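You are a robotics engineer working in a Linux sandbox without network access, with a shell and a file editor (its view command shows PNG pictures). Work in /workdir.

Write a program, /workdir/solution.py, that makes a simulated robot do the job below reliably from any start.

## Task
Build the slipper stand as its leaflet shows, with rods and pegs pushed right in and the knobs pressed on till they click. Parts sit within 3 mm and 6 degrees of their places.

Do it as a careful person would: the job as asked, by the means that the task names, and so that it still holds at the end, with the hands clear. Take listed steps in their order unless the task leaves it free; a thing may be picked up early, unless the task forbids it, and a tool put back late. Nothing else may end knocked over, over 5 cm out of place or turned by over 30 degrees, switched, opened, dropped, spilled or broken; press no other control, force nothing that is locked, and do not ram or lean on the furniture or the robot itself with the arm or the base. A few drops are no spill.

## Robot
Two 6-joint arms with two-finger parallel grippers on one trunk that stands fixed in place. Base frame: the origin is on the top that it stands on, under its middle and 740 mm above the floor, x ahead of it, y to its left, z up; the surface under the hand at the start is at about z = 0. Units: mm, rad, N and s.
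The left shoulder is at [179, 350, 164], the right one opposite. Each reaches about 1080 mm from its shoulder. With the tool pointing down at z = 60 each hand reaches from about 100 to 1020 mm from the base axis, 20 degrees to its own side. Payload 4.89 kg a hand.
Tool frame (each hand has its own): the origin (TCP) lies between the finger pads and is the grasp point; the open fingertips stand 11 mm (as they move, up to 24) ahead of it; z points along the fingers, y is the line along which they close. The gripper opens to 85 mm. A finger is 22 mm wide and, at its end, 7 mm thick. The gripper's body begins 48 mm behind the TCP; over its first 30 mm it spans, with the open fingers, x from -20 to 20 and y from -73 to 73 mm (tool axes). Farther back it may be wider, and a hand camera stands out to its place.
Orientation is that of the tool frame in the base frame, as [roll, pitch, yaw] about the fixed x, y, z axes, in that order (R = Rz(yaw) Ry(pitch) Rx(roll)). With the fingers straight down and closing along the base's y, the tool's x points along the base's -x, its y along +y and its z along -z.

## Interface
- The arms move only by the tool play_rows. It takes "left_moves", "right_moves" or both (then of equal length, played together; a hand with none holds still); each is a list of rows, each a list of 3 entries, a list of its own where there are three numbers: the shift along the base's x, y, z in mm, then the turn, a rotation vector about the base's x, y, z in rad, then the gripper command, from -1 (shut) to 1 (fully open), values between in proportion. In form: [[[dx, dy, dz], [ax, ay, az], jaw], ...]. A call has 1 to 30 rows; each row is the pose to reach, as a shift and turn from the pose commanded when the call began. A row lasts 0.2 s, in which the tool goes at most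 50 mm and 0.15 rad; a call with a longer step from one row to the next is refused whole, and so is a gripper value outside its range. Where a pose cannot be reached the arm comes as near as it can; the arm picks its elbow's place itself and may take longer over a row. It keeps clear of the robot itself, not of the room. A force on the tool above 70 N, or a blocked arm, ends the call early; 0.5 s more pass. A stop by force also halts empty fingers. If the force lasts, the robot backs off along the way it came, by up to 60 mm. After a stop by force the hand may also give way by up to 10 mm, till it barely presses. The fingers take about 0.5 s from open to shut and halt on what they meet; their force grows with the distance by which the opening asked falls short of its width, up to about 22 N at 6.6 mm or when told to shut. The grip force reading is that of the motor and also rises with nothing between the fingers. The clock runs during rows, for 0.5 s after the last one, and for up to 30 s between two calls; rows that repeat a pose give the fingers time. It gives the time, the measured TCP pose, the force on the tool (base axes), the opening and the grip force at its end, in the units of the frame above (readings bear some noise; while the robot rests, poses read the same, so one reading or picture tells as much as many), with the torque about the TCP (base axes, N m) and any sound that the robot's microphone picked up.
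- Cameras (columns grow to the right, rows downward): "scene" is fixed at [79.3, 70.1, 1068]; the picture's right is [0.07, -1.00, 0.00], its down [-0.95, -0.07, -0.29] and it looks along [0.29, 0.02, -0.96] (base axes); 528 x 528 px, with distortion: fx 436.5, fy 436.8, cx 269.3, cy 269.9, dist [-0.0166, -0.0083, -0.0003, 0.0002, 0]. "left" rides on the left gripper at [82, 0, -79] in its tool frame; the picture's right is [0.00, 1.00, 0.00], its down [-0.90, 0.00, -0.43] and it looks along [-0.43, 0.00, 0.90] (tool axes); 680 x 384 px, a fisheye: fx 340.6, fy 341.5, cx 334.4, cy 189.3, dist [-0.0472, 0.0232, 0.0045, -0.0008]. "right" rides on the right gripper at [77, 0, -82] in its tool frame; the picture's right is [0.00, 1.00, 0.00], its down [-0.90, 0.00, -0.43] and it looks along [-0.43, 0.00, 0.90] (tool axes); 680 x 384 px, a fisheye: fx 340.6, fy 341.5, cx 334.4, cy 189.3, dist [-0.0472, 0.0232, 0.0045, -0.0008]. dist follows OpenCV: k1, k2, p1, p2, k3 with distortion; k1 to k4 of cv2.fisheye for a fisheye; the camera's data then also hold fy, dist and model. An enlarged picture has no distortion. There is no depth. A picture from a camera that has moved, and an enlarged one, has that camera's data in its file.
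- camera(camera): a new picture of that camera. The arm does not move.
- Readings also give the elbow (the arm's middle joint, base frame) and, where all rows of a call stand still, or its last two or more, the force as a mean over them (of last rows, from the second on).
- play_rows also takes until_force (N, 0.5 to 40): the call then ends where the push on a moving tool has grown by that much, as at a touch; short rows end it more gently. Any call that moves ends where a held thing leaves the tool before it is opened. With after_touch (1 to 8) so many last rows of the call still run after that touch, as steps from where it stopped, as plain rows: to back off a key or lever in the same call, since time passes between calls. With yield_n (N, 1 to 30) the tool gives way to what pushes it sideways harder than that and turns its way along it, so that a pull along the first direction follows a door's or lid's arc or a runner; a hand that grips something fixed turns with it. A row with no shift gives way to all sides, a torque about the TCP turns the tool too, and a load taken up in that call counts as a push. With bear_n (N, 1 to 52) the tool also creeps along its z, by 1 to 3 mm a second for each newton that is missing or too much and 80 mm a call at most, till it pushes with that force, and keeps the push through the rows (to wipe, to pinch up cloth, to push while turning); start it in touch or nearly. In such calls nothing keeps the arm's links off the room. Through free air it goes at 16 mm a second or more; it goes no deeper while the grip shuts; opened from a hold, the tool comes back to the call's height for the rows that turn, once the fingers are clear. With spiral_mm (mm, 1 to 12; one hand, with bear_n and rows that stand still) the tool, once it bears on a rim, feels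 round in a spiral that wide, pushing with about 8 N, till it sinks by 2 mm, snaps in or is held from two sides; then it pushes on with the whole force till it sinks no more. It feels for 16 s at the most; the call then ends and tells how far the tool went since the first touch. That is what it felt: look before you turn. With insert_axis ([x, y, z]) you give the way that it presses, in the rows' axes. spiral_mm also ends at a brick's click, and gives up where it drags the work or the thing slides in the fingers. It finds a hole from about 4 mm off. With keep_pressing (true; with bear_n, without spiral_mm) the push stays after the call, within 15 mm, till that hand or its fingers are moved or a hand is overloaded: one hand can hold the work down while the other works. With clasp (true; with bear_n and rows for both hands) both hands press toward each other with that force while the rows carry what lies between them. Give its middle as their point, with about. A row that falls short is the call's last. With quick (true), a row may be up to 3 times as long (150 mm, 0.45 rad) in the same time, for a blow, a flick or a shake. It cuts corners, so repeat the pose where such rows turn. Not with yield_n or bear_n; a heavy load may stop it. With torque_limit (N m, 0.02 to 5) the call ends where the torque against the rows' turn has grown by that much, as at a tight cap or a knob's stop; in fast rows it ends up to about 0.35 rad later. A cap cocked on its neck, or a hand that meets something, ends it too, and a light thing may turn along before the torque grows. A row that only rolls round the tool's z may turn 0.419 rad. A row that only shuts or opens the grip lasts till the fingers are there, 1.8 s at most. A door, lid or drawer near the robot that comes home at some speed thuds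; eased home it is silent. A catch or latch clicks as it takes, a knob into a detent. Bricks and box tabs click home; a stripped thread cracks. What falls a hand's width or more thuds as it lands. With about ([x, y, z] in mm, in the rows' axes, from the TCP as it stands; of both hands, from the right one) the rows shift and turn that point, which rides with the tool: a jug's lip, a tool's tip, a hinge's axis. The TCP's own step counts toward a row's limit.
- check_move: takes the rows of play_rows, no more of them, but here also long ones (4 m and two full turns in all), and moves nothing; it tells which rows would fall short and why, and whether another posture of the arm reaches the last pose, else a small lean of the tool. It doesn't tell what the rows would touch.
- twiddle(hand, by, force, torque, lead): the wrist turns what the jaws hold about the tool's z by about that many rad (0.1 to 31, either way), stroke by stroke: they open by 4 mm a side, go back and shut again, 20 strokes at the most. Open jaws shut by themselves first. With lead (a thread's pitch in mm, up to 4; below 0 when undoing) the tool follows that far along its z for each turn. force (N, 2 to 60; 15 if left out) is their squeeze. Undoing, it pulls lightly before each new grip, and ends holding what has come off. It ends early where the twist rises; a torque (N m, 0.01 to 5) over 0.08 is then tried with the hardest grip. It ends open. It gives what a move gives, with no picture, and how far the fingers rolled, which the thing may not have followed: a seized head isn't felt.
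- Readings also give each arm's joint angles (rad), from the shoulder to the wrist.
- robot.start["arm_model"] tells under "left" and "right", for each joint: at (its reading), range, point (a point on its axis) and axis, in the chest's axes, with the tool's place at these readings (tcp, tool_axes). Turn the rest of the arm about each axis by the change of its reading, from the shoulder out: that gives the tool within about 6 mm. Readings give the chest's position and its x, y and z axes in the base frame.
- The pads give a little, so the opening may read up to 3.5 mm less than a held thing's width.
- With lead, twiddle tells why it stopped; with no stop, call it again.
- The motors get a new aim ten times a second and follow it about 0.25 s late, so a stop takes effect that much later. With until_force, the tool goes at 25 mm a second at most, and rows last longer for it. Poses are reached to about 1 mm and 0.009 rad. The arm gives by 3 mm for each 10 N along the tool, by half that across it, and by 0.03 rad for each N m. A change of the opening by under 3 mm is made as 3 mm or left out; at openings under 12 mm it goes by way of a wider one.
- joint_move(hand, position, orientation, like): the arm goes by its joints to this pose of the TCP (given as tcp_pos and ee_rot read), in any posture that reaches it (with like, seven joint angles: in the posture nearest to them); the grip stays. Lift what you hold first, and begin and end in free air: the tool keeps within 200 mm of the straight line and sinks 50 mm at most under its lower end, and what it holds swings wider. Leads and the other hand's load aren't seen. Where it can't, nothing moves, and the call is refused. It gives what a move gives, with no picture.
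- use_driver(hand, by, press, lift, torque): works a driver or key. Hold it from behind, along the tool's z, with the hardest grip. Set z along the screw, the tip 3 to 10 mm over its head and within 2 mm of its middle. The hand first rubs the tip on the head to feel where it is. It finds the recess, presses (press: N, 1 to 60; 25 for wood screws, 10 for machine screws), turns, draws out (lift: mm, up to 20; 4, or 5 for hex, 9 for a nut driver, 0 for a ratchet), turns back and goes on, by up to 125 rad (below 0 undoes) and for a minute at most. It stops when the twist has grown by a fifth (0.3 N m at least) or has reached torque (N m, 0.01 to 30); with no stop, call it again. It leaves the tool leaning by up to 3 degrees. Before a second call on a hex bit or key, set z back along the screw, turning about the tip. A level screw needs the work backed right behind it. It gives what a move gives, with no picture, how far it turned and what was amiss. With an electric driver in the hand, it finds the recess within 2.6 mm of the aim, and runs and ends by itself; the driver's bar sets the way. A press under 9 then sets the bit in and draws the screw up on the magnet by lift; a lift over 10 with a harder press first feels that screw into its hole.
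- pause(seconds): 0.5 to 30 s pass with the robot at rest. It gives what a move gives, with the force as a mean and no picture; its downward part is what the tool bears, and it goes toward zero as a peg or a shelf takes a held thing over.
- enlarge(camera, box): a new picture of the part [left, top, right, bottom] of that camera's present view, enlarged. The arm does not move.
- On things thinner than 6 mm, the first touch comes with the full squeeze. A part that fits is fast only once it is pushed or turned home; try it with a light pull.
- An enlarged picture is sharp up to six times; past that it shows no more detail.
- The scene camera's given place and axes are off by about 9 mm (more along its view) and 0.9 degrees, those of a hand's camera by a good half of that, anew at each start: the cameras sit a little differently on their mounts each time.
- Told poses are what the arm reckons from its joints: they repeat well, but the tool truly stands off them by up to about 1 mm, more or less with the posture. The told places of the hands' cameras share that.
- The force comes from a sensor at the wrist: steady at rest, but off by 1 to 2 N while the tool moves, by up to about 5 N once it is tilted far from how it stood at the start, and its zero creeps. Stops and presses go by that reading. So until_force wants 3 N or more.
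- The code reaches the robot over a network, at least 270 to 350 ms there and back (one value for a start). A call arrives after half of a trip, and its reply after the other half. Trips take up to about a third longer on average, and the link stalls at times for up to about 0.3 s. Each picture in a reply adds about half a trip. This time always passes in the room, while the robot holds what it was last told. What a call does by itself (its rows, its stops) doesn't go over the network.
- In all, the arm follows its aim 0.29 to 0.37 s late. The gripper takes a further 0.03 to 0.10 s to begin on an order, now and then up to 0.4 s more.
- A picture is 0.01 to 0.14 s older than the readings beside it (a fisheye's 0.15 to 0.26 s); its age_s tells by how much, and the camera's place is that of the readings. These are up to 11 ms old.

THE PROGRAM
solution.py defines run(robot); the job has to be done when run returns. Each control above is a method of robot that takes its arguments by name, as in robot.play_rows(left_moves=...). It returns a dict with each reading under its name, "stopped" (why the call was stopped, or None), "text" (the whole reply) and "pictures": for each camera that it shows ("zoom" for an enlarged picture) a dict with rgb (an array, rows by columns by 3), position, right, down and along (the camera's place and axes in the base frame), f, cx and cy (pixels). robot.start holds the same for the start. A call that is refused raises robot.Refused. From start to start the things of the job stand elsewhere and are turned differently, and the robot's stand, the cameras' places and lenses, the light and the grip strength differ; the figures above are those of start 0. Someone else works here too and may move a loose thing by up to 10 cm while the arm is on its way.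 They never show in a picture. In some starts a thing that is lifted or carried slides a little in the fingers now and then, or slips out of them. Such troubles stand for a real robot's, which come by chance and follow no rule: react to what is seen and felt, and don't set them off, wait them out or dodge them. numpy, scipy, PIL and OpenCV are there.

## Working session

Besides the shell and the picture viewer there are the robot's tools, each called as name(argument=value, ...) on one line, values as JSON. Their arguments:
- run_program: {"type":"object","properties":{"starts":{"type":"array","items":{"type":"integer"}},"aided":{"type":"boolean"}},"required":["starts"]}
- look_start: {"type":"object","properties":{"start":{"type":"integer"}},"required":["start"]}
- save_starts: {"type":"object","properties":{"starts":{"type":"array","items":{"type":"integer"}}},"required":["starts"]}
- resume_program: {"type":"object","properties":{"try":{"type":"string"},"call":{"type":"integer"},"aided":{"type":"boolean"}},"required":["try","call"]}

Start 0 reads:
t: 0.0
left_tcp_pos: [289.8, 547.0, 303.8]
left_ee_rot: [-3.14, 0.0, 3.141]
left_contact_force: [0.0, 0.0, 0.0]
left_ft_torque: [0.0, 0.0, 0.0]
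left_gripper_width: 85.1
left_finger_force: 0.2
left_joint angles: [-1.04, -0.667, 0.0, 2.115, 1.447, 1.571, -1.04]
left_elbow: [-67.0, 190.0, 498.1]
right_tcp_pos: [596.1, -139.4, 311.3]
right_ee_rot: [-3.141, 0.0, 3.14]
right_contact_force: [0.0, 0.0, 0.0]
right_ft_torque: [0.0, 0.0, 0.0]
right_gripper_width: 85.1
right_finger_force: 0.1
right_joint angles: [0.258, 0.236, 0.0, 1.396, 1.632, 1.571, 0.26]
right_elbow: [153.9, -388.0, 577.0]
chest position: [-0.1, 0.1, 164.0]
chest axes: [[1.0, 0.0, 0.0], [0.0, 1.0, 0.0], [0.0, 0.0, 1.0]]
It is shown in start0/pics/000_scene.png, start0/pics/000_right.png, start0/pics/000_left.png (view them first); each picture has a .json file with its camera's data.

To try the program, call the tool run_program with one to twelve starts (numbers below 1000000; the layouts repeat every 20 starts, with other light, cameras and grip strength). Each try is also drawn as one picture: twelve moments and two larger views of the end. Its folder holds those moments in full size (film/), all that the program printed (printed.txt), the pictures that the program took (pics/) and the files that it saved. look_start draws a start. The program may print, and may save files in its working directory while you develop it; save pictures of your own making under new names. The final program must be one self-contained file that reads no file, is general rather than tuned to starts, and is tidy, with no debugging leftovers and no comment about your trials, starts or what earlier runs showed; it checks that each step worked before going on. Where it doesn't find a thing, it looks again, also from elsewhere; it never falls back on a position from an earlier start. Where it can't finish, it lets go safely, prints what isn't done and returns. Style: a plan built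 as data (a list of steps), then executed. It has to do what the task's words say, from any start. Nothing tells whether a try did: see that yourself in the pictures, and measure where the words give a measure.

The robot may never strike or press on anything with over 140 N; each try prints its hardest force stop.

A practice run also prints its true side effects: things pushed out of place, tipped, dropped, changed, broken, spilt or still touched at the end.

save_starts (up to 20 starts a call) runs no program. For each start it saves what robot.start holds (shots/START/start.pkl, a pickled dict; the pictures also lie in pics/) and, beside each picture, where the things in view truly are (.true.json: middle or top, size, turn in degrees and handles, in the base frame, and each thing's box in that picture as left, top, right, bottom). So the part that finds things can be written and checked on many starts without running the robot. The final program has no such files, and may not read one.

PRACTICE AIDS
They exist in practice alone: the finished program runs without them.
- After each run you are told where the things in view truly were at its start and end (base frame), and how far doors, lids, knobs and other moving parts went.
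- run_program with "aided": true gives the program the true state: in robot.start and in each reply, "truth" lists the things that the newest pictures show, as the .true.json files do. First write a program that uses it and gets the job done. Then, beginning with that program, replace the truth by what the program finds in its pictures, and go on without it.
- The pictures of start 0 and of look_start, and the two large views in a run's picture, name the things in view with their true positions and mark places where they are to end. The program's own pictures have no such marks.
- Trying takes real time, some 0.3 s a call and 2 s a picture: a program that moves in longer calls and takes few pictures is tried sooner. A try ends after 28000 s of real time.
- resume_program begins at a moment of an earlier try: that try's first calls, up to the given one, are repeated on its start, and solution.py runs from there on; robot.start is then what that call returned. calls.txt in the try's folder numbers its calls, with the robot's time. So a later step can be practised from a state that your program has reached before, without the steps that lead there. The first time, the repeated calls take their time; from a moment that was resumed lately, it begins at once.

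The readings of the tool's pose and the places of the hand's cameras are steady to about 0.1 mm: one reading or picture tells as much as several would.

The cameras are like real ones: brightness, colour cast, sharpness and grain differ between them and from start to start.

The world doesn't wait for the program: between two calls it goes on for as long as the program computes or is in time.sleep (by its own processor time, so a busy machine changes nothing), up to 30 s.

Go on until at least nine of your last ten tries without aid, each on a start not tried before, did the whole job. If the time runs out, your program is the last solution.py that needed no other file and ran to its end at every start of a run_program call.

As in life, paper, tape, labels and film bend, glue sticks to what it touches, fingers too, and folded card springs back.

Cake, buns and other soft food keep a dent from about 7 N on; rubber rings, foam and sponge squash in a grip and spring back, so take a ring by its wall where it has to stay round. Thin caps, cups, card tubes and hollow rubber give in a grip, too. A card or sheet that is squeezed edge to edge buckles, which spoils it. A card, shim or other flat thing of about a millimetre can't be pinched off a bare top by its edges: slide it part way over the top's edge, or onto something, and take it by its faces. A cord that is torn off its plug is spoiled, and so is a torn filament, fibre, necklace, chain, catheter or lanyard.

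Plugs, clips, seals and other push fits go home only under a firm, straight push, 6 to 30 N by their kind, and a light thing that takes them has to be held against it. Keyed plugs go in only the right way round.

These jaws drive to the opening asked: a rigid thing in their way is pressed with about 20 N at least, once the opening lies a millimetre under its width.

```bash
cd /workdir; ls -laR . | head -50; cat start0/pics/*.json
```

```text
.:
total 16
drwxr-xr-x  4 agent agent 4096 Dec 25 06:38 .
drwxr-xr-x 22 root  root  4096 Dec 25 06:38 ..
drwxr-xr-x  2 agent agent 4096 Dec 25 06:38 pics
drwxr-xr-x  3 agent agent 4096 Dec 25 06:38 start0

./pics:
total 8
drwxr-xr-x 2 agent agent 4096 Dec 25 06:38 .
drwxr-xr-x 4 agent agent 4096 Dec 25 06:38 ..

./start0:
total 12
drwxr-xr-x 3 agent agent 4096 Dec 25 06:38 .
drwxr-xr-x 4 agent agent 4096 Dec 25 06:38 ..
drwxr-xr-x 2 agent agent 4096 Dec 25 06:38 pics

./start0/pics:
total 1144
drwxr-xr-x 2 agent agent   4096 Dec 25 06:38 .
drwxr-xr-x 3 agent agent   4096 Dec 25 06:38 ..
-rw-r--r-- 1 agent agent    270 Jan  1  1970 000_left.json
-rw-r--r-- 1 agent agent 369293 Jan  1  1970 000_left.png
-rw-r--r-- 1 agent agent    269 Jan  1  1970 000_right.json
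-rw-r--r-- 1 agent agent 405172 Jan  1  1970 000_right.png
-rw-r--r-- 1 agent agent    273 Jan  1  1970 000_scene.json
-rw-r--r-- 1 agent agent 369509 Jan  1  1970 000_scene.png
{"position": [208.3, 547.8, 382.8], "right": [0.0016, 1.0, -0.0018], "down": [0.9034, -0.0008, 0.4289], "along": [0.4289, -0.0023, -0.9034], "f": 340.6, "cx": 334.4, "cy": 189.3, "fy": 341.5, "dist": [-0.0472, 0.0232, 0.0045, -0.0008], "model": "fisheye", "age_s": 0.25}{"position": [519.4, -139.5, 392.5], "right": [0.0034, 1.0, -0.0006], "down": [0.9033, -0.0028, 0.429], "along": [0.429, -0.002, -0.9033], "f": 340.6, "cx": 334.4, "cy": 189.3, "fy": 341.5, "dist": [-0.0472, 0.0232, 0.0045, -0.0008], "model": "fisheye", "age_s": 0.191}{"position": [79.3, 70.1, 1068.0], "right": [0.0698, -0.9976, 0.0], "down": [-0.9536, -0.0667, -0.2935], "along": [0.2928, 0.0205, -0.956], "f": 436.5, "cx": 269.3, "cy": 269.9, "fy": 436.8, "dist": [-0.0166, -0.0083, -0.0003, 0.0002, 0], "model": "radial", "age_s": 0.102}
```

View /workdir/start0/pics/000_scene.png

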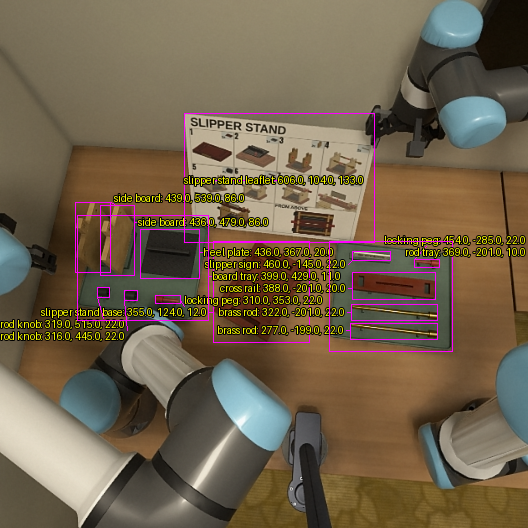

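View /workdir/start0/pics/000_right.png

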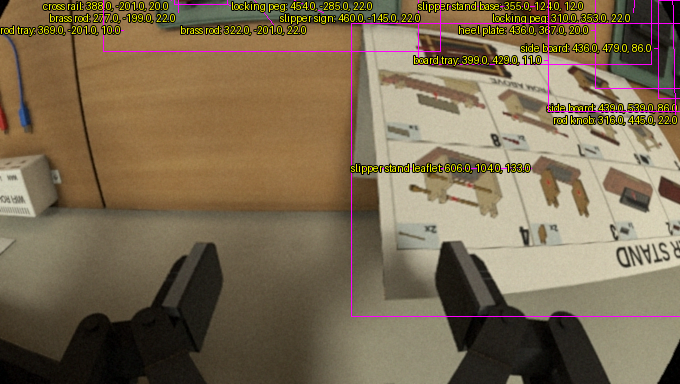

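View /workdir/start0/pics/000_left.png

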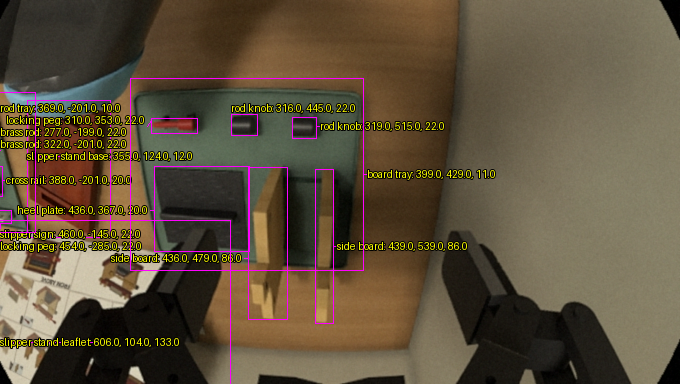

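save_starts(starts=[0,1,2,3,4,5,6,7,8,9,10,11,12,13,14,15,16,17,18,19])

```text
shots/0: start.pkl, pics/000_scene.true.json, pics/000_right.true.json, pics/000_left.true.json
shots/1: start.pkl, pics/000_scene.true.json, pics/000_right.true.json, pics/000_left.true.json
shots/2: start.pkl, pics/000_scene.true.json, pics/000_right.true.json, pics/000_left.true.json
shots/3: start.pkl, pics/000_scene.true.json, pics/000_right.true.json, pics/000_left.true.json
shots/4: start.pkl, pics/000_scene.true.json, pics/000_right.true.json, pics/000_left.true.json
shots/5: start.pkl, pics/000_scene.true.json, pics/000_right.true.json, pics/000_left.true.json
shots/6: start.pkl, pics/000_scene.true.json, pics/000_right.true.json, pics/000_left.true.json
shots/7: start.pkl, pics/000_scene.true.json, pics/000_right.true.json, pics/000_left.true.json
shots/8: start.pkl, pics/000_scene.true.json, pics/000_right.true.json, pics/000_left.true.json
shots/9: start.pkl, pics/000_scene.true.json, pics/000_right.true.json, pics/000_left.true.json
shots/10: start.pkl, pics/000_scene.true.json, pics/000_right.true.json, pics/000_left.true.json
shots/11: start.pkl, pics/000_scene.true.json, pics/000_right.true.json, pics/000_left.true.json
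shots/12: start.pkl, pics/000_scene.true.json, pics/000_right.true.json, pics/000_left.true.json
shots/13: start.pkl, pics/000_scene.true.json, pics/000_right.true.json, pics/000_left.true.json
shots/14: start.pkl, pics/000_scene.true.json, pics/000_right.true.json, pics/000_left.true.json
shots/15: start.pkl, pics/000_scene.true.json, pics/000_right.true.json, pics/000_left.true.json
shots/16: start.pkl, pics/000_scene.true.json, pics/000_right.true.json, pics/000_left.true.json
shots/17: start.pkl, pics/000_scene.true.json, pics/000_right.true.json, pics/000_left.true.json
shots/18: start.pkl, pics/000_scene.true.json, pics/000_right.true.json, pics/000_left.true.json
shots/19: start.pkl, pics/000_scene.true.json, pics/000_right.true.json, pics/000_left.true.json
```

```bash
cd /workdir; ls -R shots | head -40; nproc; free -g; python3 -c "import cv2, scipy, numpy, sys; print(cv2.__version__, scipy.__version__, numpy.__version__, sys.version)"; pip list 2>/dev/null
```

```text
shots:
0
1
10
11
12
13
14
15
16
17
18
19
2
3
4
5
6
7
8
9

shots/0:
pics
start.pkl

shots/0/pics:
000_left.json
000_left.png
000_left.true.json
000_right.json
000_right.png
000_right.true.json
000_scene.json
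000_scene.png
000_scene.true.json

shots/1:
pics
start.pkl
2
               total        used        free      shared  buff/cache   available
Mem:               3           0           3           0           0           3
Swap:              0           0           0
4.12.0 1.16.1 2.3.5 3.13.15 (main, Aug  5 2026, 12:25:43) [GCC 15.3.0]
```

```bash
cd /workdir; cat shots/0/pics/000_scene.true.json; echo; python3 -c "
import pickle
d=pickle.load(open('shots/0/start.pkl','rb'))
for k,v in d.items():
    if k=='pictures':
        for c,p in v.items(): print(c,{a:(b if a!='rgb' else b.shape) for a,b in p.items()})
    else: print(k,':',v)
"
python3 -c "
from PIL import Image
W=Image.new('RGB',(528*4,528*2))
for i in range(8):
    W.paste(Image.open(f'/workdir/shots/{i}/pics/000_scene.png'),((i%4)*528,(i//4)*528))
W.save('/tmp/m.png')
"
```

```text
{"time_s": 0.0, "things": [{"name": "slipper stand base", "centre": [355.0, 124.0, 12.0], "size": [210.0, 150.0, 24.0], "yaw": -25.0, "tilt": 0, "foot_top_z": [0.0, 24.0], "box": [213, 241, 309, 342]}, {"name": "heel plate", "centre": [436.0, 367.0, 20.0], "size": [130.0, 120.0, 30.0], "yaw": -93.0, "tilt": 0, "foot_top_z": [5.0, 35.0], "box": [140, 229, 199, 278]}, {"name": "cross rail", "centre": [388.0, -201.0, 20.0], "size": [200.0, 44.0, 14.0], "yaw": -93.0, "tilt": 0, "foot_top_z": [13.0, 27.0], "box": [352, 272, 435, 299]}, {"name": "slipper sign", "centre": [460.0, -145.0, 22.0], "size": [90.0, 4.0, 32.0], "yaw": -93.0, "tilt": 0, "foot_top_z": [6.0, 38.0], "box": [352, 251, 390, 260]}, {"name": "side board", "centre": [439.0, 539.0, 86.0], "size": [12.0, 140.0, 160.0], "yaw": -93.0, "tilt": 0, "foot_top_z": [6.0, 166.0], "box": [75, 202, 110, 272]}, {"name": "brass rod", "centre": [277.0, -199.0, 22.0], "size": [19.0, 19.0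, 206.0], "yaw": -3.0, "tilt": 90, "foot_top_z": [11.0, 33.0], "box": [350, 323, 437, 339]}, {"name": "locking peg", "centre": [310.0, 353.0, 22.0], "size": [15.0, 15.0, 60.0], "yaw": 178.0, "tilt": 90, "foot_top_z": [14.0, 30.0], "box": [155, 295, 180, 303]}, {"name": "side board", "centre": [436.0, 479.0, 86.0], "size": [12.0, 140.0, 160.0], "yaw": -93.0, "tilt": 0, "foot_top_z": [6.0, 166.0], "box": [100, 205, 134, 275]}, {"name": "brass rod", "centre": [322.0, -201.0, 22.0], "size": [19.0, 19.0, 206.0], "yaw": -3.0, "tilt": 90, "foot_top_z": [11.0, 33.0], "box": [351, 304, 437, 320]}, {"name": "locking peg", "centre": [454.0, -285.0, 22.0], "size": [15.0, 15.0, 60.0], "yaw": -174.0, "tilt": 90, "foot_top_z": [15.0, 30.0], "box": [414, 259, 439, 267]}, {"name": "rod knob", "centre": [319.0, 515.0, 22.0], "size": [22.0, 22.0, 25.0], "yaw": -2.0, "tilt": 90, "foot_top_z": [10.0, 34.0], "box": [97, 287, 109, 297]}, {"name": "rod knob", "centre": [316.0, 445.0, 22.0], "size": [22.0, 22.0, 25.0], "yaw": -2.0, "tilt": 90, "foot_top_z": [10.0, 34.0], "box": [124, 290, 137, 300]}, {"name": "slipper stand leaflet", "centre": [606.0, 104.0, 133.0], "size": [420.0, 193.0, 265.0], "yaw": -93.0, "tilt": 0, "foot_top_z": [0.0, 265.0], "box": [184, 113, 374, 242]}, {"name": "board tray", "centre": [399.0, 429.0, 11.0], "size": [295.0, 250.0, 22.0], "yaw": -93.0, "tilt": 0, "foot_top_z": [0.0, 22.0], "box": [77, 215, 208, 320]}, {"name": "rod tray", "centre": [369.0, -201.0, 10.0], "size": [295.0, 250.0, 21.0], "yaw": -93.0, "tilt": 0, "foot_top_z": [0.0, 21.0], "box": [329, 241, 452, 351]}]}
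stopped : None
text : t: 0.0
left_tcp_pos: [289.8, 547.0, 303.8]
left_ee_rot: [-3.14, 0.0, 3.141]
left_contact_force: [0.0, 0.0, 0.0]
left_ft_torque: [0.0, 0.0, 0.0]
left_gripper_width: 85.1
left_finger_force: 0.2
left_joint angles: [-1.04, -0.667, 0.0, 2.115, 1.447, 1.571, -1.04]
left_elbow: [-67.0, 190.0, 498.1]
right_tcp_pos: [596.1, -139.4, 311.3]
right_ee_rot: [-3.141, 0.0, 3.14]
right_contact_force: [0.0, 0.0, 0.0]
right_ft_torque: [0.0, 0.0, 0.0]
right_gripper_width: 85.1
right_finger_force: 0.1
right_joint angles: [0.258, 0.236, 0.0, 1.396, 1.632, 1.571, 0.26]
right_elbow: [153.9, -388.0, 577.0]
chest position: [-0.1, 0.1, 164.0]
chest axes: [[1.0, 0.0, 0.0], [0.0, 1.0, 0.0], [0.0, 0.0, 1.0]]
t : 0.0
left_tcp_pos : [289.8, 547.0, 303.8]
left_ee_rot : [-3.14, 0.0, 3.141]
left_contact_force : [0.0, 0.0, 0.0]
left_ft_torque : [0.0, 0.0, 0.0]
left_gripper_width : 85.1
left_finger_force : 0.2
left_joint angles : [-1.04, -0.667, 0.0, 2.115, 1.447, 1.571, -1.04]
left_elbow : [-67.0, 190.0, 498.1]
right_tcp_pos : [596.1, -139.4, 311.3]
right_ee_rot : [-3.141, 0.0, 3.14]
right_contact_force : [0.0, 0.0, 0.0]
right_ft_torque : [0.0, 0.0, 0.0]
right_gripper_width : 85.1
right_finger_force : 0.1
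right_joint angles : [0.258, 0.236, 0.0, 1.396, 1.632, 1.571, 0.26]
right_elbow : [153.9, -388.0, 577.0]
chest position : [-0.1, 0.1, 164.0]
chest axes : [[1.0, 0.0, 0.0], [0.0, 1.0, 0.0], [0.0, 0.0, 1.0]]
scene {'position': array([  79.3,   70.1, 1068. ]), 'right': array([ 0.0698, -0.9976,  0.    ]), 'down': array([-0.9536, -0.0667, -0.2935]), 'along': array([ 0.2928,  0.0205, -0.956 ]), 'f': 436.5, 'cx': 269.3, 'cy': 269.9, 'fy': 436.8, 'dist': array([-0.0166, -0.0083, -0.0003,  0.0002,  0.    ]), 'model': 'radial', 'age_s': 0.102, 'rgb': (528, 528, 3)}
right {'position': array([ 519.4, -139.5,  392.5]), 'right': array([ 3.4e-03,  1.0e+00, -6.0e-04]), 'down': array([ 0.9033, -0.0028,  0.429 ]), 'along': array([ 0.429 , -0.002 , -0.9033]), 'f': 340.6, 'cx': 334.4, 'cy': 189.3, 'fy': 341.5, 'dist': array([-0.0472,  0.0232,  0.0045, -0.0008]), 'model': 'fisheye', 'age_s': 0.191, 'rgb': (384, 680, 3)}
left {'position': array([208.3, 547.8, 382.8]), 'right': array([ 0.0016,  1.    , -0.0018]), 'down': array([ 9.034e-01, -8.000e-04,  4.289e-01]), 'along': array([ 0.4289, -0.0023, -0.9034]), 'f': 340.6, 'cx': 334.4, 'cy': 189.3, 'fy': 341.5, 'dist': array([-0.0472,  0.0232,  0.0045, -0.0008]), 'model': 'fisheye', 'age_s': 0.25, 'rgb': (384, 680, 3)}
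arm_model : {'left': {'at': [-1.04004, -0.66706, 0.0, 2.11482, 1.44653, 1.57097, -1.04039], 'range': [[-2.96706, 2.96706], [-1.65806, 1.95477], [0.0, 0.0], [0.03491, 2.86234], [-1.15192, 4.76475], [-2.96706, 2.96706], [-3.05433, 3.05433]], 'point': [[60.0, 420.0, 0.0], [179.0, 350.2, 0.0], [179.0, 350.2, 0.0], [-67.0, 189.7, 333.9], [129.9, 525.2, 382.0], [239.4, 460.9, 382.0], [289.9, 547.1, 281.9]], 'axis': [[0.0, 0.0, -1.0], [-0.8625, 0.5061, 0.0], [0.0, 0.0, 0.0], [-0.8625, 0.5061, 0.0], [0.8625, -0.5061, 0.0], [0.5061, 0.8625, -0.0013], [0.0008, 0.001, 1.0]], 'slides': [False, False, False, False, False, False, False], 'tcp': [289.8, 546.9, 139.9], 'tool_axes': [[-1.0, 0.0003, 0.0008], [0.0003, 1.0, -0.001], [-0.0008, -0.001, -1.0]]}, 'right': {'at': [0.25883, 0.23492, 0.0, 1.39696, 1.63153, 1.57045, 0.26075], 'range': [[-2.96706, 2.96706], [-1.65806, 1.95477], [0.0, 0.0], [0.03491, 2.86234], [-1.15192, 4.76475], [-2.96706, 2.96706], [-3.05433, 3.05433]], 'point': [[60.0, -420.0, 0.0], [24.7, -286.6, 0.0], [24.7, -286.6, 0.0], [153.9, -387.9, 413.4], [532.1, -287.8, 389.4], [499.6, -165.0, 389.4], [596.2, -139.4, 289.4]], 'axis': [[0.0, 0.0, 1.0], [-0.2559, 0.9667, 0.0], [0.0, 0.0, 0.0], [-0.2559, 0.9667, 0.0], [0.2559, -0.9667, 0.0], [-0.9667, -0.2559, 0.0004], [-0.0005, 0.0002, -1.0]], 'slides': [False, False, False, False, False, False, False], 'tcp': [596.2, -139.4, 147.3], 'tool_axes': [[-1.0, 0.0019, 0.0005], [0.0019, 1.0, 0.0002], [-0.0005, 0.0002, -1.0]]}}
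```

View /tmp/m.png

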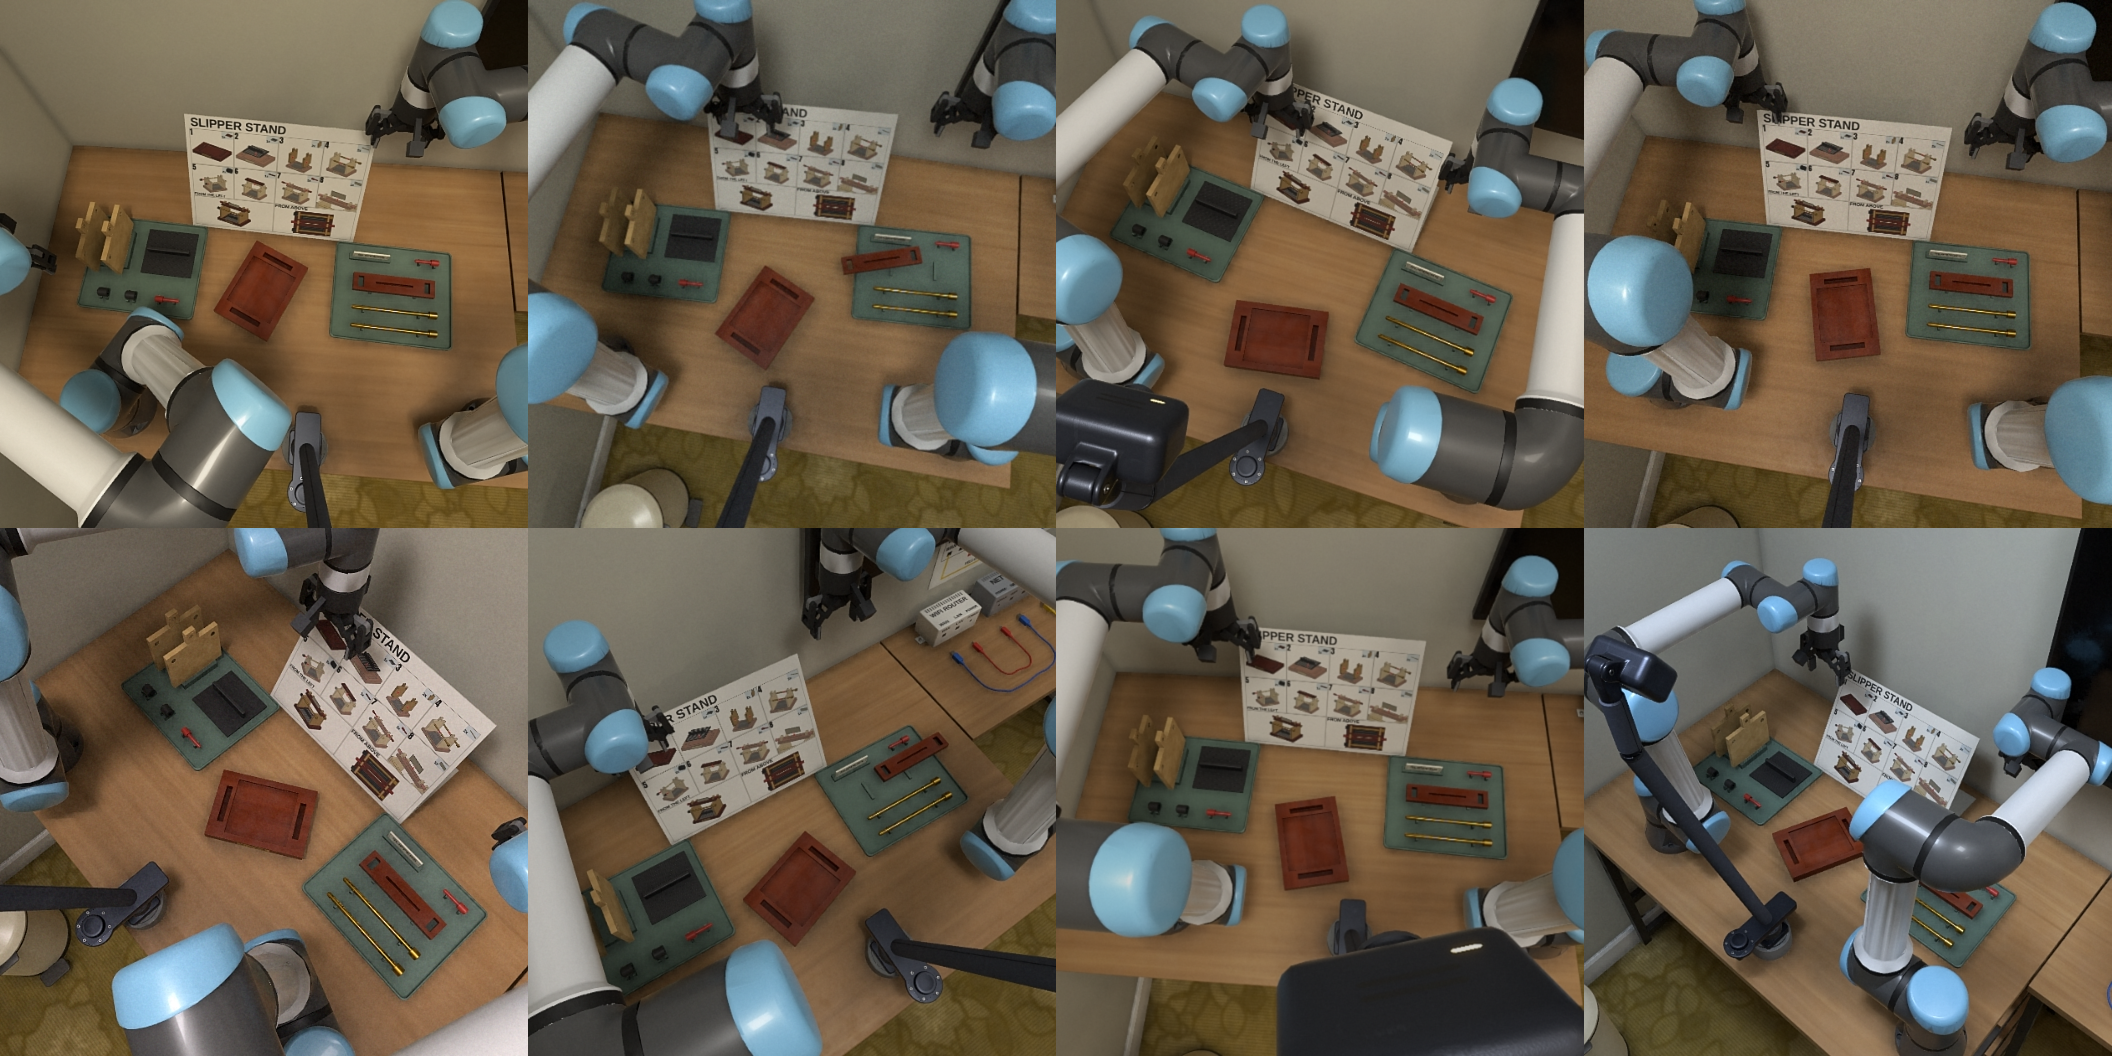

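```bash
cd /workdir; python3 -c "
from PIL import Image
W=Image.new('RGB',(528*4,528*3))
for i in range(8,20):
    j=i-8
    W.paste(Image.open(f'/workdir/shots/{i}/pics/000_scene.png'),((j%4)*528,(j//4)*528))
W.save('/tmp/m.png')
"
python3 -c "
import json,pickle
for i in range(20):
    th={}
    seen=set()
    for c in ['scene','left','right']:
        for t in json.load(open(f'shots/{i}/pics/000_{c}.true.json'))['things']:
            k=(t['name'],tuple(t['centre']))
            if k in seen: continue
            seen.add(k); th.setdefault(t['name'],[]).append(t)
    d=pickle.load(open(f'shots/{i}/start.pkl','rb'))
    print(i,'L',d['left_tcp_pos'],d['left_ee_rot'],'R',d['right_tcp_pos'],d['right_ee_rot'],'cam',d['pictures']['scene']['position'])
    print('   ',' | '.join(n.split()[-1][:5]+':'+';'.join('%d,%d,%d/%d'%(*t['centre'],t['yaw']) for t in th[n]) for n in sorted(th)))
"
```

```text
0 L [289.8, 547.0, 303.8] [-3.14, 0.0, 3.141] R [596.1, -139.4, 311.3] [-3.141, 0.0, 3.14] cam [  79.3   70.1 1068. ]
    tray:399,429,11/-93 | rod:277,-199,22/-3;322,-201,22/-3 | rail:388,-201,20/-93 | plate:436,367,20/-93 | peg:310,353,22/178;454,-285,22/-174 | knob:319,515,22/-2;316,445,22/-2 | tray:369,-201,10/-93 | board:439,539,86/-93;436,479,86/-93 | sign:460,-145,22/-93 | base:355,124,12/-25 | leafl:606,104,133/-93
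1 L [545.7, 131.8, 337.1] [3.141, 0.0, -3.14] R [594.5, -285.2, 340.6] [-3.141, 0.002, 3.141] cam [  46.9  -58.9 1090.6]
    tray:365,340,11/-87 | rod:310,-297,22/3;355,-294,22/3 | rail:424,-205,19/-72 | plate:409,282,20/-87 | peg:285,255,22/-176;495,-364,22/-169 | knob:277,417,22/4;281,347,22/4 | tray:402,-289,10/-87 | board:394,454,86/-87;397,394,86/-87 | sign:487,-224,22/-87 | base:236,58,12/-25 | leafl:605,38,133/-87
2 L [544.2, 135.9, 308.2] [3.142, 0.0, -3.141] R [491.7, -270.0, 344.7] [3.141, 0.0, 3.14] cam [-133.5 -167.8 1403.2]
    tray:426,346,11/-97 | rod:261,-272,22/-7;306,-277,22/-7 | rail:371,-282,20/-97 | plate:459,282,20/-97 | peg:332,276,22/174;432,-370,22/-178 | knob:352,438,22/-6;344,368,22/-6 | tray:353,-280,10/-97 | board:473,453,86/-97;466,393,86/-97 | sign:448,-230,22/-97 | base:200,41,12/100 | leafl:610,8,133/-97
3 L [597.9, 295.2, 271.5] [-3.141, 0.0, 3.141] R [523.9, -201.7, 339.8] [3.14, 0.002, 3.142] cam [   7.    -6.7 1053.9]
    tray:337,394,11/-88 | rod:264,-241,22/2;309,-239,22/2 | rail:374,-235,20/-88 | plate:379,336,20/-88 | peg:255,312,22/-178;447,-313,22/-170 | knob:251,475,22/2;253,404,22/2 | tray:356,-235,10/-88 | board:369,507,86/-88;371,447,86/-88 | sign:443,-173,22/-88 | base:260,59,12/-166 | leafl:569,86,133/-88
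4 L [556.7, 69.5, 297.2] [3.141, 0.0, -3.142] R [480.6, -424.4, 285.5] [-3.141, 0.003, -3.141] cam [  82.9 -272.9 1049.8]
    plug:571,-747,8/-90 | tray:394,292,11/-91 | rod:289,-338,22/-1;334,-339,22/-1 | rail:399,-338,20/-91 | plate:433,231,20/-91 | peg:308,214,22/179;468,-420,22/-173 | knob:312,376,22/-1;311,306,22/-1 | tray:381,-338,10/-91 | board:432,403,86/-91;430,343,86/-91 | sign:470,-280,22/-91 | base:307,-22,12/-56 | leafl:610,-28,133/-91
5 L [510.3, 234.0, 313.1] [-3.142, 0.0, 3.14] R [558.6, -226.9, 335.8] [3.141, 0.0, -3.141] cam [  -5.   243.5 1067.4]
    tray:345,385,11/-94 | rod:214,-241,22/-3;259,-243,22/-3 | rail:340,-333,19/-92 | plate:381,322,20/-93 | peg:255,310,22/177;390,-329,22/-175 | knob:266,472,22/-3;262,403,22/-3 | tray:307,-244,10/-93 | board:387,494,86/-94;383,435,86/-93 | sign:398,-190,22/-93 | base:220,78,12/-74 | leafl:547,57,133/-93
6 L [487.4, 277.7, 346.6] [3.14, -0.002, 3.14] R [508.0, -237.5, 259.8] [-3.141, 0.0, 3.14] cam [ -89.8   49.7 1061.8]
    tray:364,406,11/-93 | rod:244,-222,22/-2;289,-224,22/-2 | rail:355,-225,20/-92 | plate:402,344,20/-92 | peg:276,329,22/178;421,-307,22/-174 | knob:284,492,22/-2;281,422,22/-2 | tray:337,-224,10/-92 | board:404,516,86/-93;401,456,86/-92 | sign:427,-168,22/-92 | base:220,102,12/12 | leafl:572,81,133/-92
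7 L [494.4, 265.2, 338.6] [3.142, 0.0, -3.141] R [582.1, -266.9, 271.4] [3.142, 0.002, 3.14] cam [-450.1 -678.4 1465.8]
    tray:337,407,11/-89 | rod:256,-227,22/1;301,-226,22/1 | rail:366,-223,20/-89 | plate:378,348,20/-89 | peg:253,325,22/-178;438,-301,22/-171 | knob:251,488,22/1;253,418,22/1 | tray:348,-223,10/-89 | board:370,519,86/-89;371,459,86/-89 | sign:435,-162,22/-89 | base:276,97,12/156 | leafl:564,96,133/-89
8 L [585.4, 282.9, 334.7] [3.141, 0.0, -3.14] R [570.7, -261.4, 278.8] [-3.142, 0.0, -3.141] cam [-89.7  13.9 835.2]
    tray:419,415,11/-95 | rod:268,-206,22/-5;313,-210,22/-5 | rail:378,-214,20/-95 | plate:453,352,20/-95 | peg:327,343,22/175;440,-300,22/-177 | knob:343,505,22/-5;336,435,22/-5 | tray:360,-212,10/-95 | board:464,523,86/-95;459,463,86/-95 | sign:453,-161,22/-95 | base:263,92,12/21 | leafl:611,81,133/-95
9 L [206.8, 608.5, 280.2] [-3.14, -0.002, 3.141] R [550.0, -111.8, 299.8] [3.14, 0.0, -3.141] cam [-94.1  17.  832. ]
    tray:303,424,11/-91 | rod:203,-207,22/-1;248,-207,22/-1 | rail:314,-206,20/-91 | plate:342,364,20/-91 | peg:217,345,22/180;383,-287,22/-172 | knob:220,508,22/0;219,438,22/0 | tray:296,-206,10/-91 | board:339,536,86/-91;338,476,86/-91 | sign:384,-147,22/-91 | base:225,122,12/-42 | leafl:521,107,133/-91
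10 L [557.4, 311.7, 317.5] [-3.142, 0.0, -3.141] R [554.0, -89.2, 338.6] [-3.142, 0.0, 3.141] cam [-386.5 -713.  1457.6]
    tray:369,451,11/-90 | rod:278,-181,22/0;323,-181,22/0 | rail:389,-179,20/-90 | plate:409,391,20/-90 | peg:284,371,22/-179;459,-259,22/-172 | knob:285,534,22/0;285,464,22/1 | tray:370,-179,10/-90 | board:404,563,86/-90;404,503,86/-90 | sign:458,-119,22/-90 | base:364,156,12/-84 | leafl:592,137,133/-90
11 L [531.8, 178.6, 251.0] [-3.141, -0.004, -3.138] R [576.9, -280.5, 331.6] [3.142, 0.0, 3.14] cam [-442.6 -804.6 1431.7]
    tray:383,384,11/-90 | rod:288,-248,22/0;333,-248,22/0 | rail:398,-246,20/-90 | plate:423,324,20/-90 | peg:298,304,22/-180;468,-327,22/-172 | knob:300,467,22/0;300,397,22/0 | tray:380,-246,10/-90 | board:419,496,86/-90;419,436,86/-90 | sign:469,-187,22/-90 | base:233,54,12/-134 | leafl:604,68,133/-90
12 L [427.7, 533.7, 362.7] [-3.141, 0.0, -3.142] R [504.0, -433.8, 315.7] [-3.142, 0.0, 3.14] cam [ 110.6 -528.   984.9]
    plug:571,-697,8/-90 | tray:365,317,11/-86 | rod:317,-321,22/4;362,-317,22/4 | rail:427,-310,20/-86 | plate:409,260,20/-86 | peg:286,231,22/-175;503,-385,22/-168 | knob:276,393,22/4;280,323,22/4 | tray:409,-312,10/-86 | board:392,431,86/-86;396,371,86/-86 | sign:493,-246,22/-86 | base:242,-7,12/-43
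13 L [534.2, 172.8, 246.6] [-3.141, 0.002, -3.14] R [496.6, -379.4, 294.0] [-3.14, 0.0, -3.14] cam [  15.4   -5.  1075.4]
    plug:521,-697,8/-90 | tray:325,334,11/-90 | rod:234,-299,22/0;279,-299,22/0 | rail:344,-296,20/-90 | plate:365,274,20/-90 | peg:240,254,22/-179;415,-376,22/-172 | knob:241,416,22/0;241,346,22/1 | tray:326,-296,10/-90 | board:359,446,86/-90;360,386,86/-90 | sign:414,-236,22/-90 | base:296,48,12/-94 | leafl:548,20,133/-90
14 L [556.2, 73.0, 344.4] [3.141, 0.0, 3.141] R [445.1, -341.7, 301.5] [3.14, 0.0, 3.139] cam [ -31.6  -77.9 1051. ]
    rod:180,-318,22/0;225,-318,22/0 | rail:319,-295,19/90 | plate:313,254,20/-90 | peg:188,234,22/-179;361,-396,22/-172 | knob:188,397,22/0;188,327,22/0 | tray:273,-316,10/-90 | board:307,427,86/-90;307,366,86/-90 | sign:361,-256,22/-90 | base:186,-14,12/-102 | leafl:495,0,133/-90
15 L [509.5, 234.1, 328.7] [-3.138, 0.002, -3.14] R [537.3, -162.8, 301.0] [3.141, 0.0, -3.141] cam [  22.2  -79.1 1052.3]
    tray:353,436,11/-92 | rod:243,-194,22/-2;288,-195,22/-2 | rail:353,-195,20/-92 | plate:392,375,20/-92 | peg:266,358,22/179;421,-277,22/-173 | knob:272,521,22/-1;270,451,22/-1 | tray:335,-194,10/-92 | board:392,547,86/-92;390,487,86/-92 | sign:425,-137,22/-92 | base:257,113,12/-99 | leafl:566,114,133/-92
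16 L [225.4, 610.7, 297.8] [-3.141, -0.002, -3.142] R [541.6, -144.9, 344.4] [-3.141, -0.002, -3.139] cam [ -794.3 -2227.8  1243.1]
    tray:319,430,11/-88 | rod:253,-206,22/2;298,-204,22/2 | rail:363,-199,20/-88 | plate:361,371,20/-88 | peg:237,346,22/-177;436,-276,22/-169 | knob:231,509,22/3;234,439,22/3 | tray:345,-200,10/-88 | board:349,543,86/-88;352,483,86/-88 | sign:431,-136,22/-88 | base:221,122,12/84 | leafl:554,124,133/-88
17 L [554.7, 82.7, 258.8] [-3.141, 0.0, -3.141] R [558.5, -333.3, 335.8] [3.142, 0.002, 3.141] cam [ 106.  -767.8  691.5]
    tray:364,314,11/-86 | rod:317,-323,22/4;362,-320,22/4 | rail:427,-313,20/-86 | plate:409,257,20/-86 | peg:285,228,22/-175;503,-388,22/-168 | knob:275,391,22/4;280,321,22/4 | tray:409,-314,10/-86 | board:391,428,86/-86;396,369,86/-86 | sign:493,-248,22/-86 | base:272,-2,12/12 | leafl:608,16,133/-86
18 L [619.9, 356.1, 245.4] [-3.14, -0.002, 3.14] R [518.2, -216.2, 280.5] [3.142, 0.002, -3.141] cam [  10.6 -623.7  625.7]
    tray:396,432,11/-89 | rod:317,-202,22/1;362,-201,22/1 | rail:432,-155,20/-85 | plate:438,373,20/-89 | peg:313,351,22/-178;499,-276,22/-171 | knob:311,513,22/1;312,443,22/2 | tray:409,-198,10/-89 | board:429,545,86/-89;430,485,86/-89 | sign:496,-136,22/-89 | base:305,118,12/-118 | leafl:625,122,133/-89
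19 L [196.4, 615.3, 285.4] [-3.14, -0.002, -3.141] R [534.1, -171.8, 289.3] [3.141, -0.002, 3.14] cam [-90.9  16.  834.6]
    tray:331,438,11/-91 | rod:223,-192,22/-1;268,-193,22/-1 | rail:334,-192,20/-91 | plate:370,377,20/-91 | peg:402,-274,22/-173 | knob:249,523,22/-1;247,453,22/-1 | tray:316,-192,10/-91 | board:369,549,86/-91;367,489,86/-91 | sign:405,-134,22/-91 | base:278,151,12/149 | leafl:545,118,133/-91
```

View /tmp/m.png

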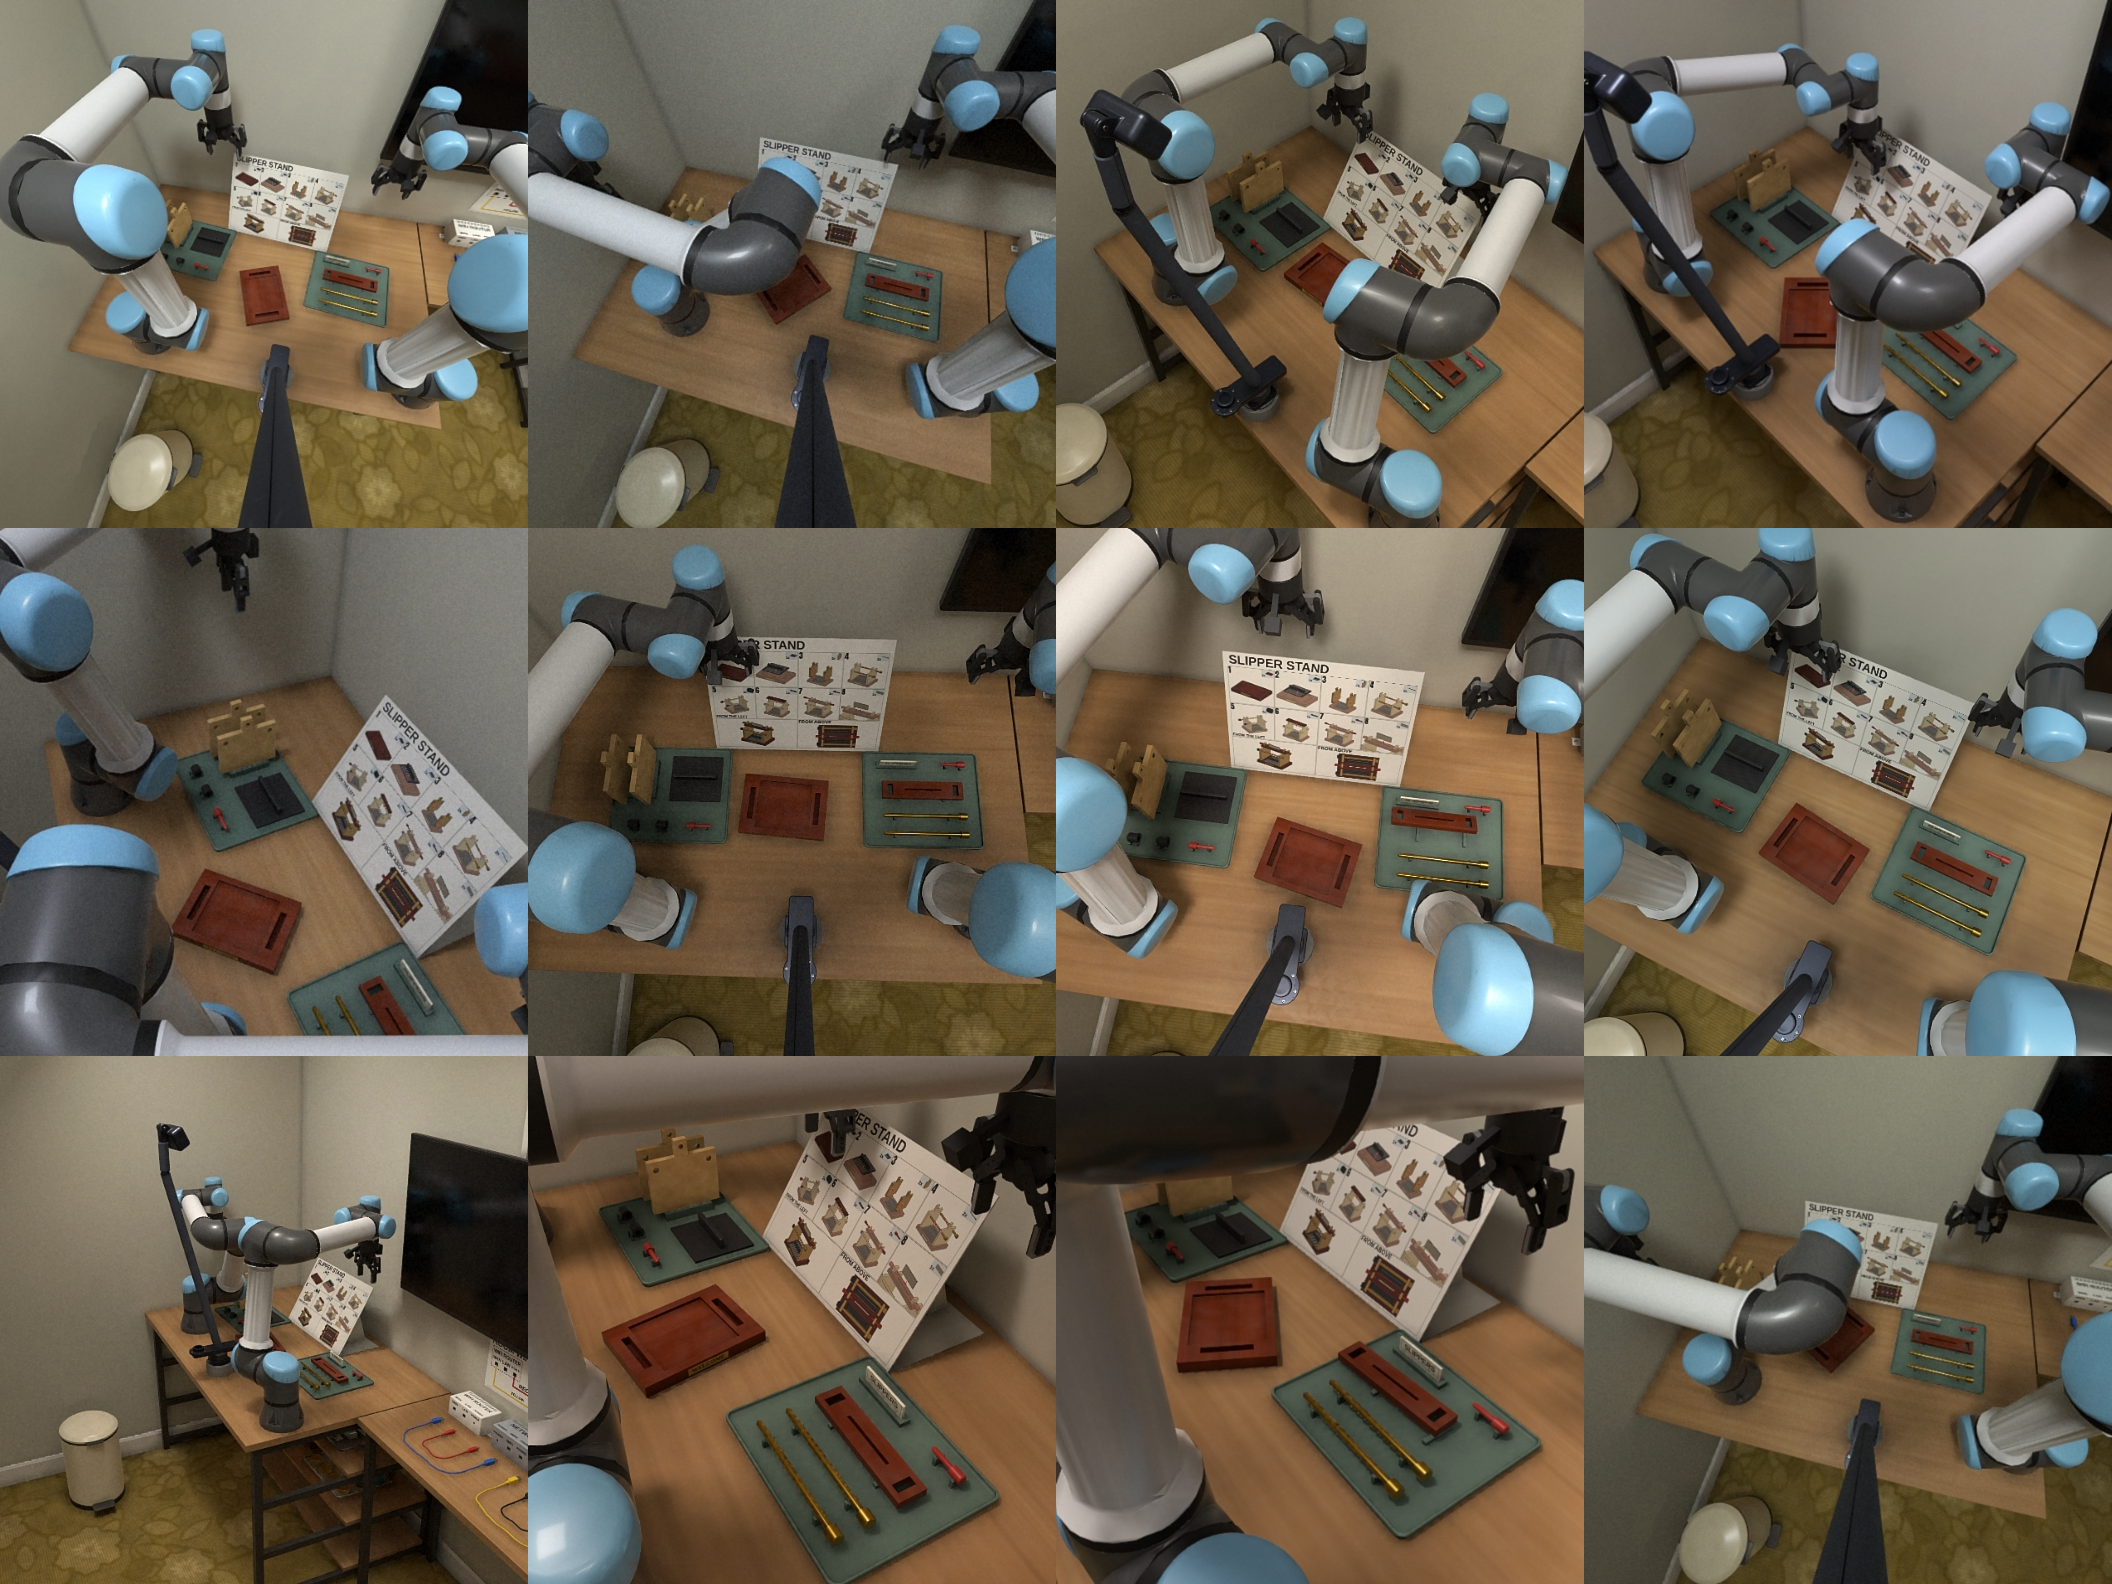

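```bash
cd /workdir; cat > solution.py <<'E'
import numpy as np, cv2, pickle
def run(robot):
    def z(cam,box,name):
        r=robot.enlarge(camera=cam,box=box)
        p=r['pictures']['zoom']
        print(name,p['rgb'].shape,{k:v for k,v in p.items() if k!='rgb'})
        cv2.imwrite(name+'.png',p['rgb'][:,:,::-1])
        print(r['text'])
    z('scene',[180,108,380,248],'leaf_all')
    z('scene',[186,122,281,182],'leaf_a')
    z('scene',[276,128,371,188],'leaf_b')
    z('scene',[186,160,281,240],'leaf_c')
    z('scene',[270,166,365,246],'leaf_d')
E
```

```text
(no output)
```

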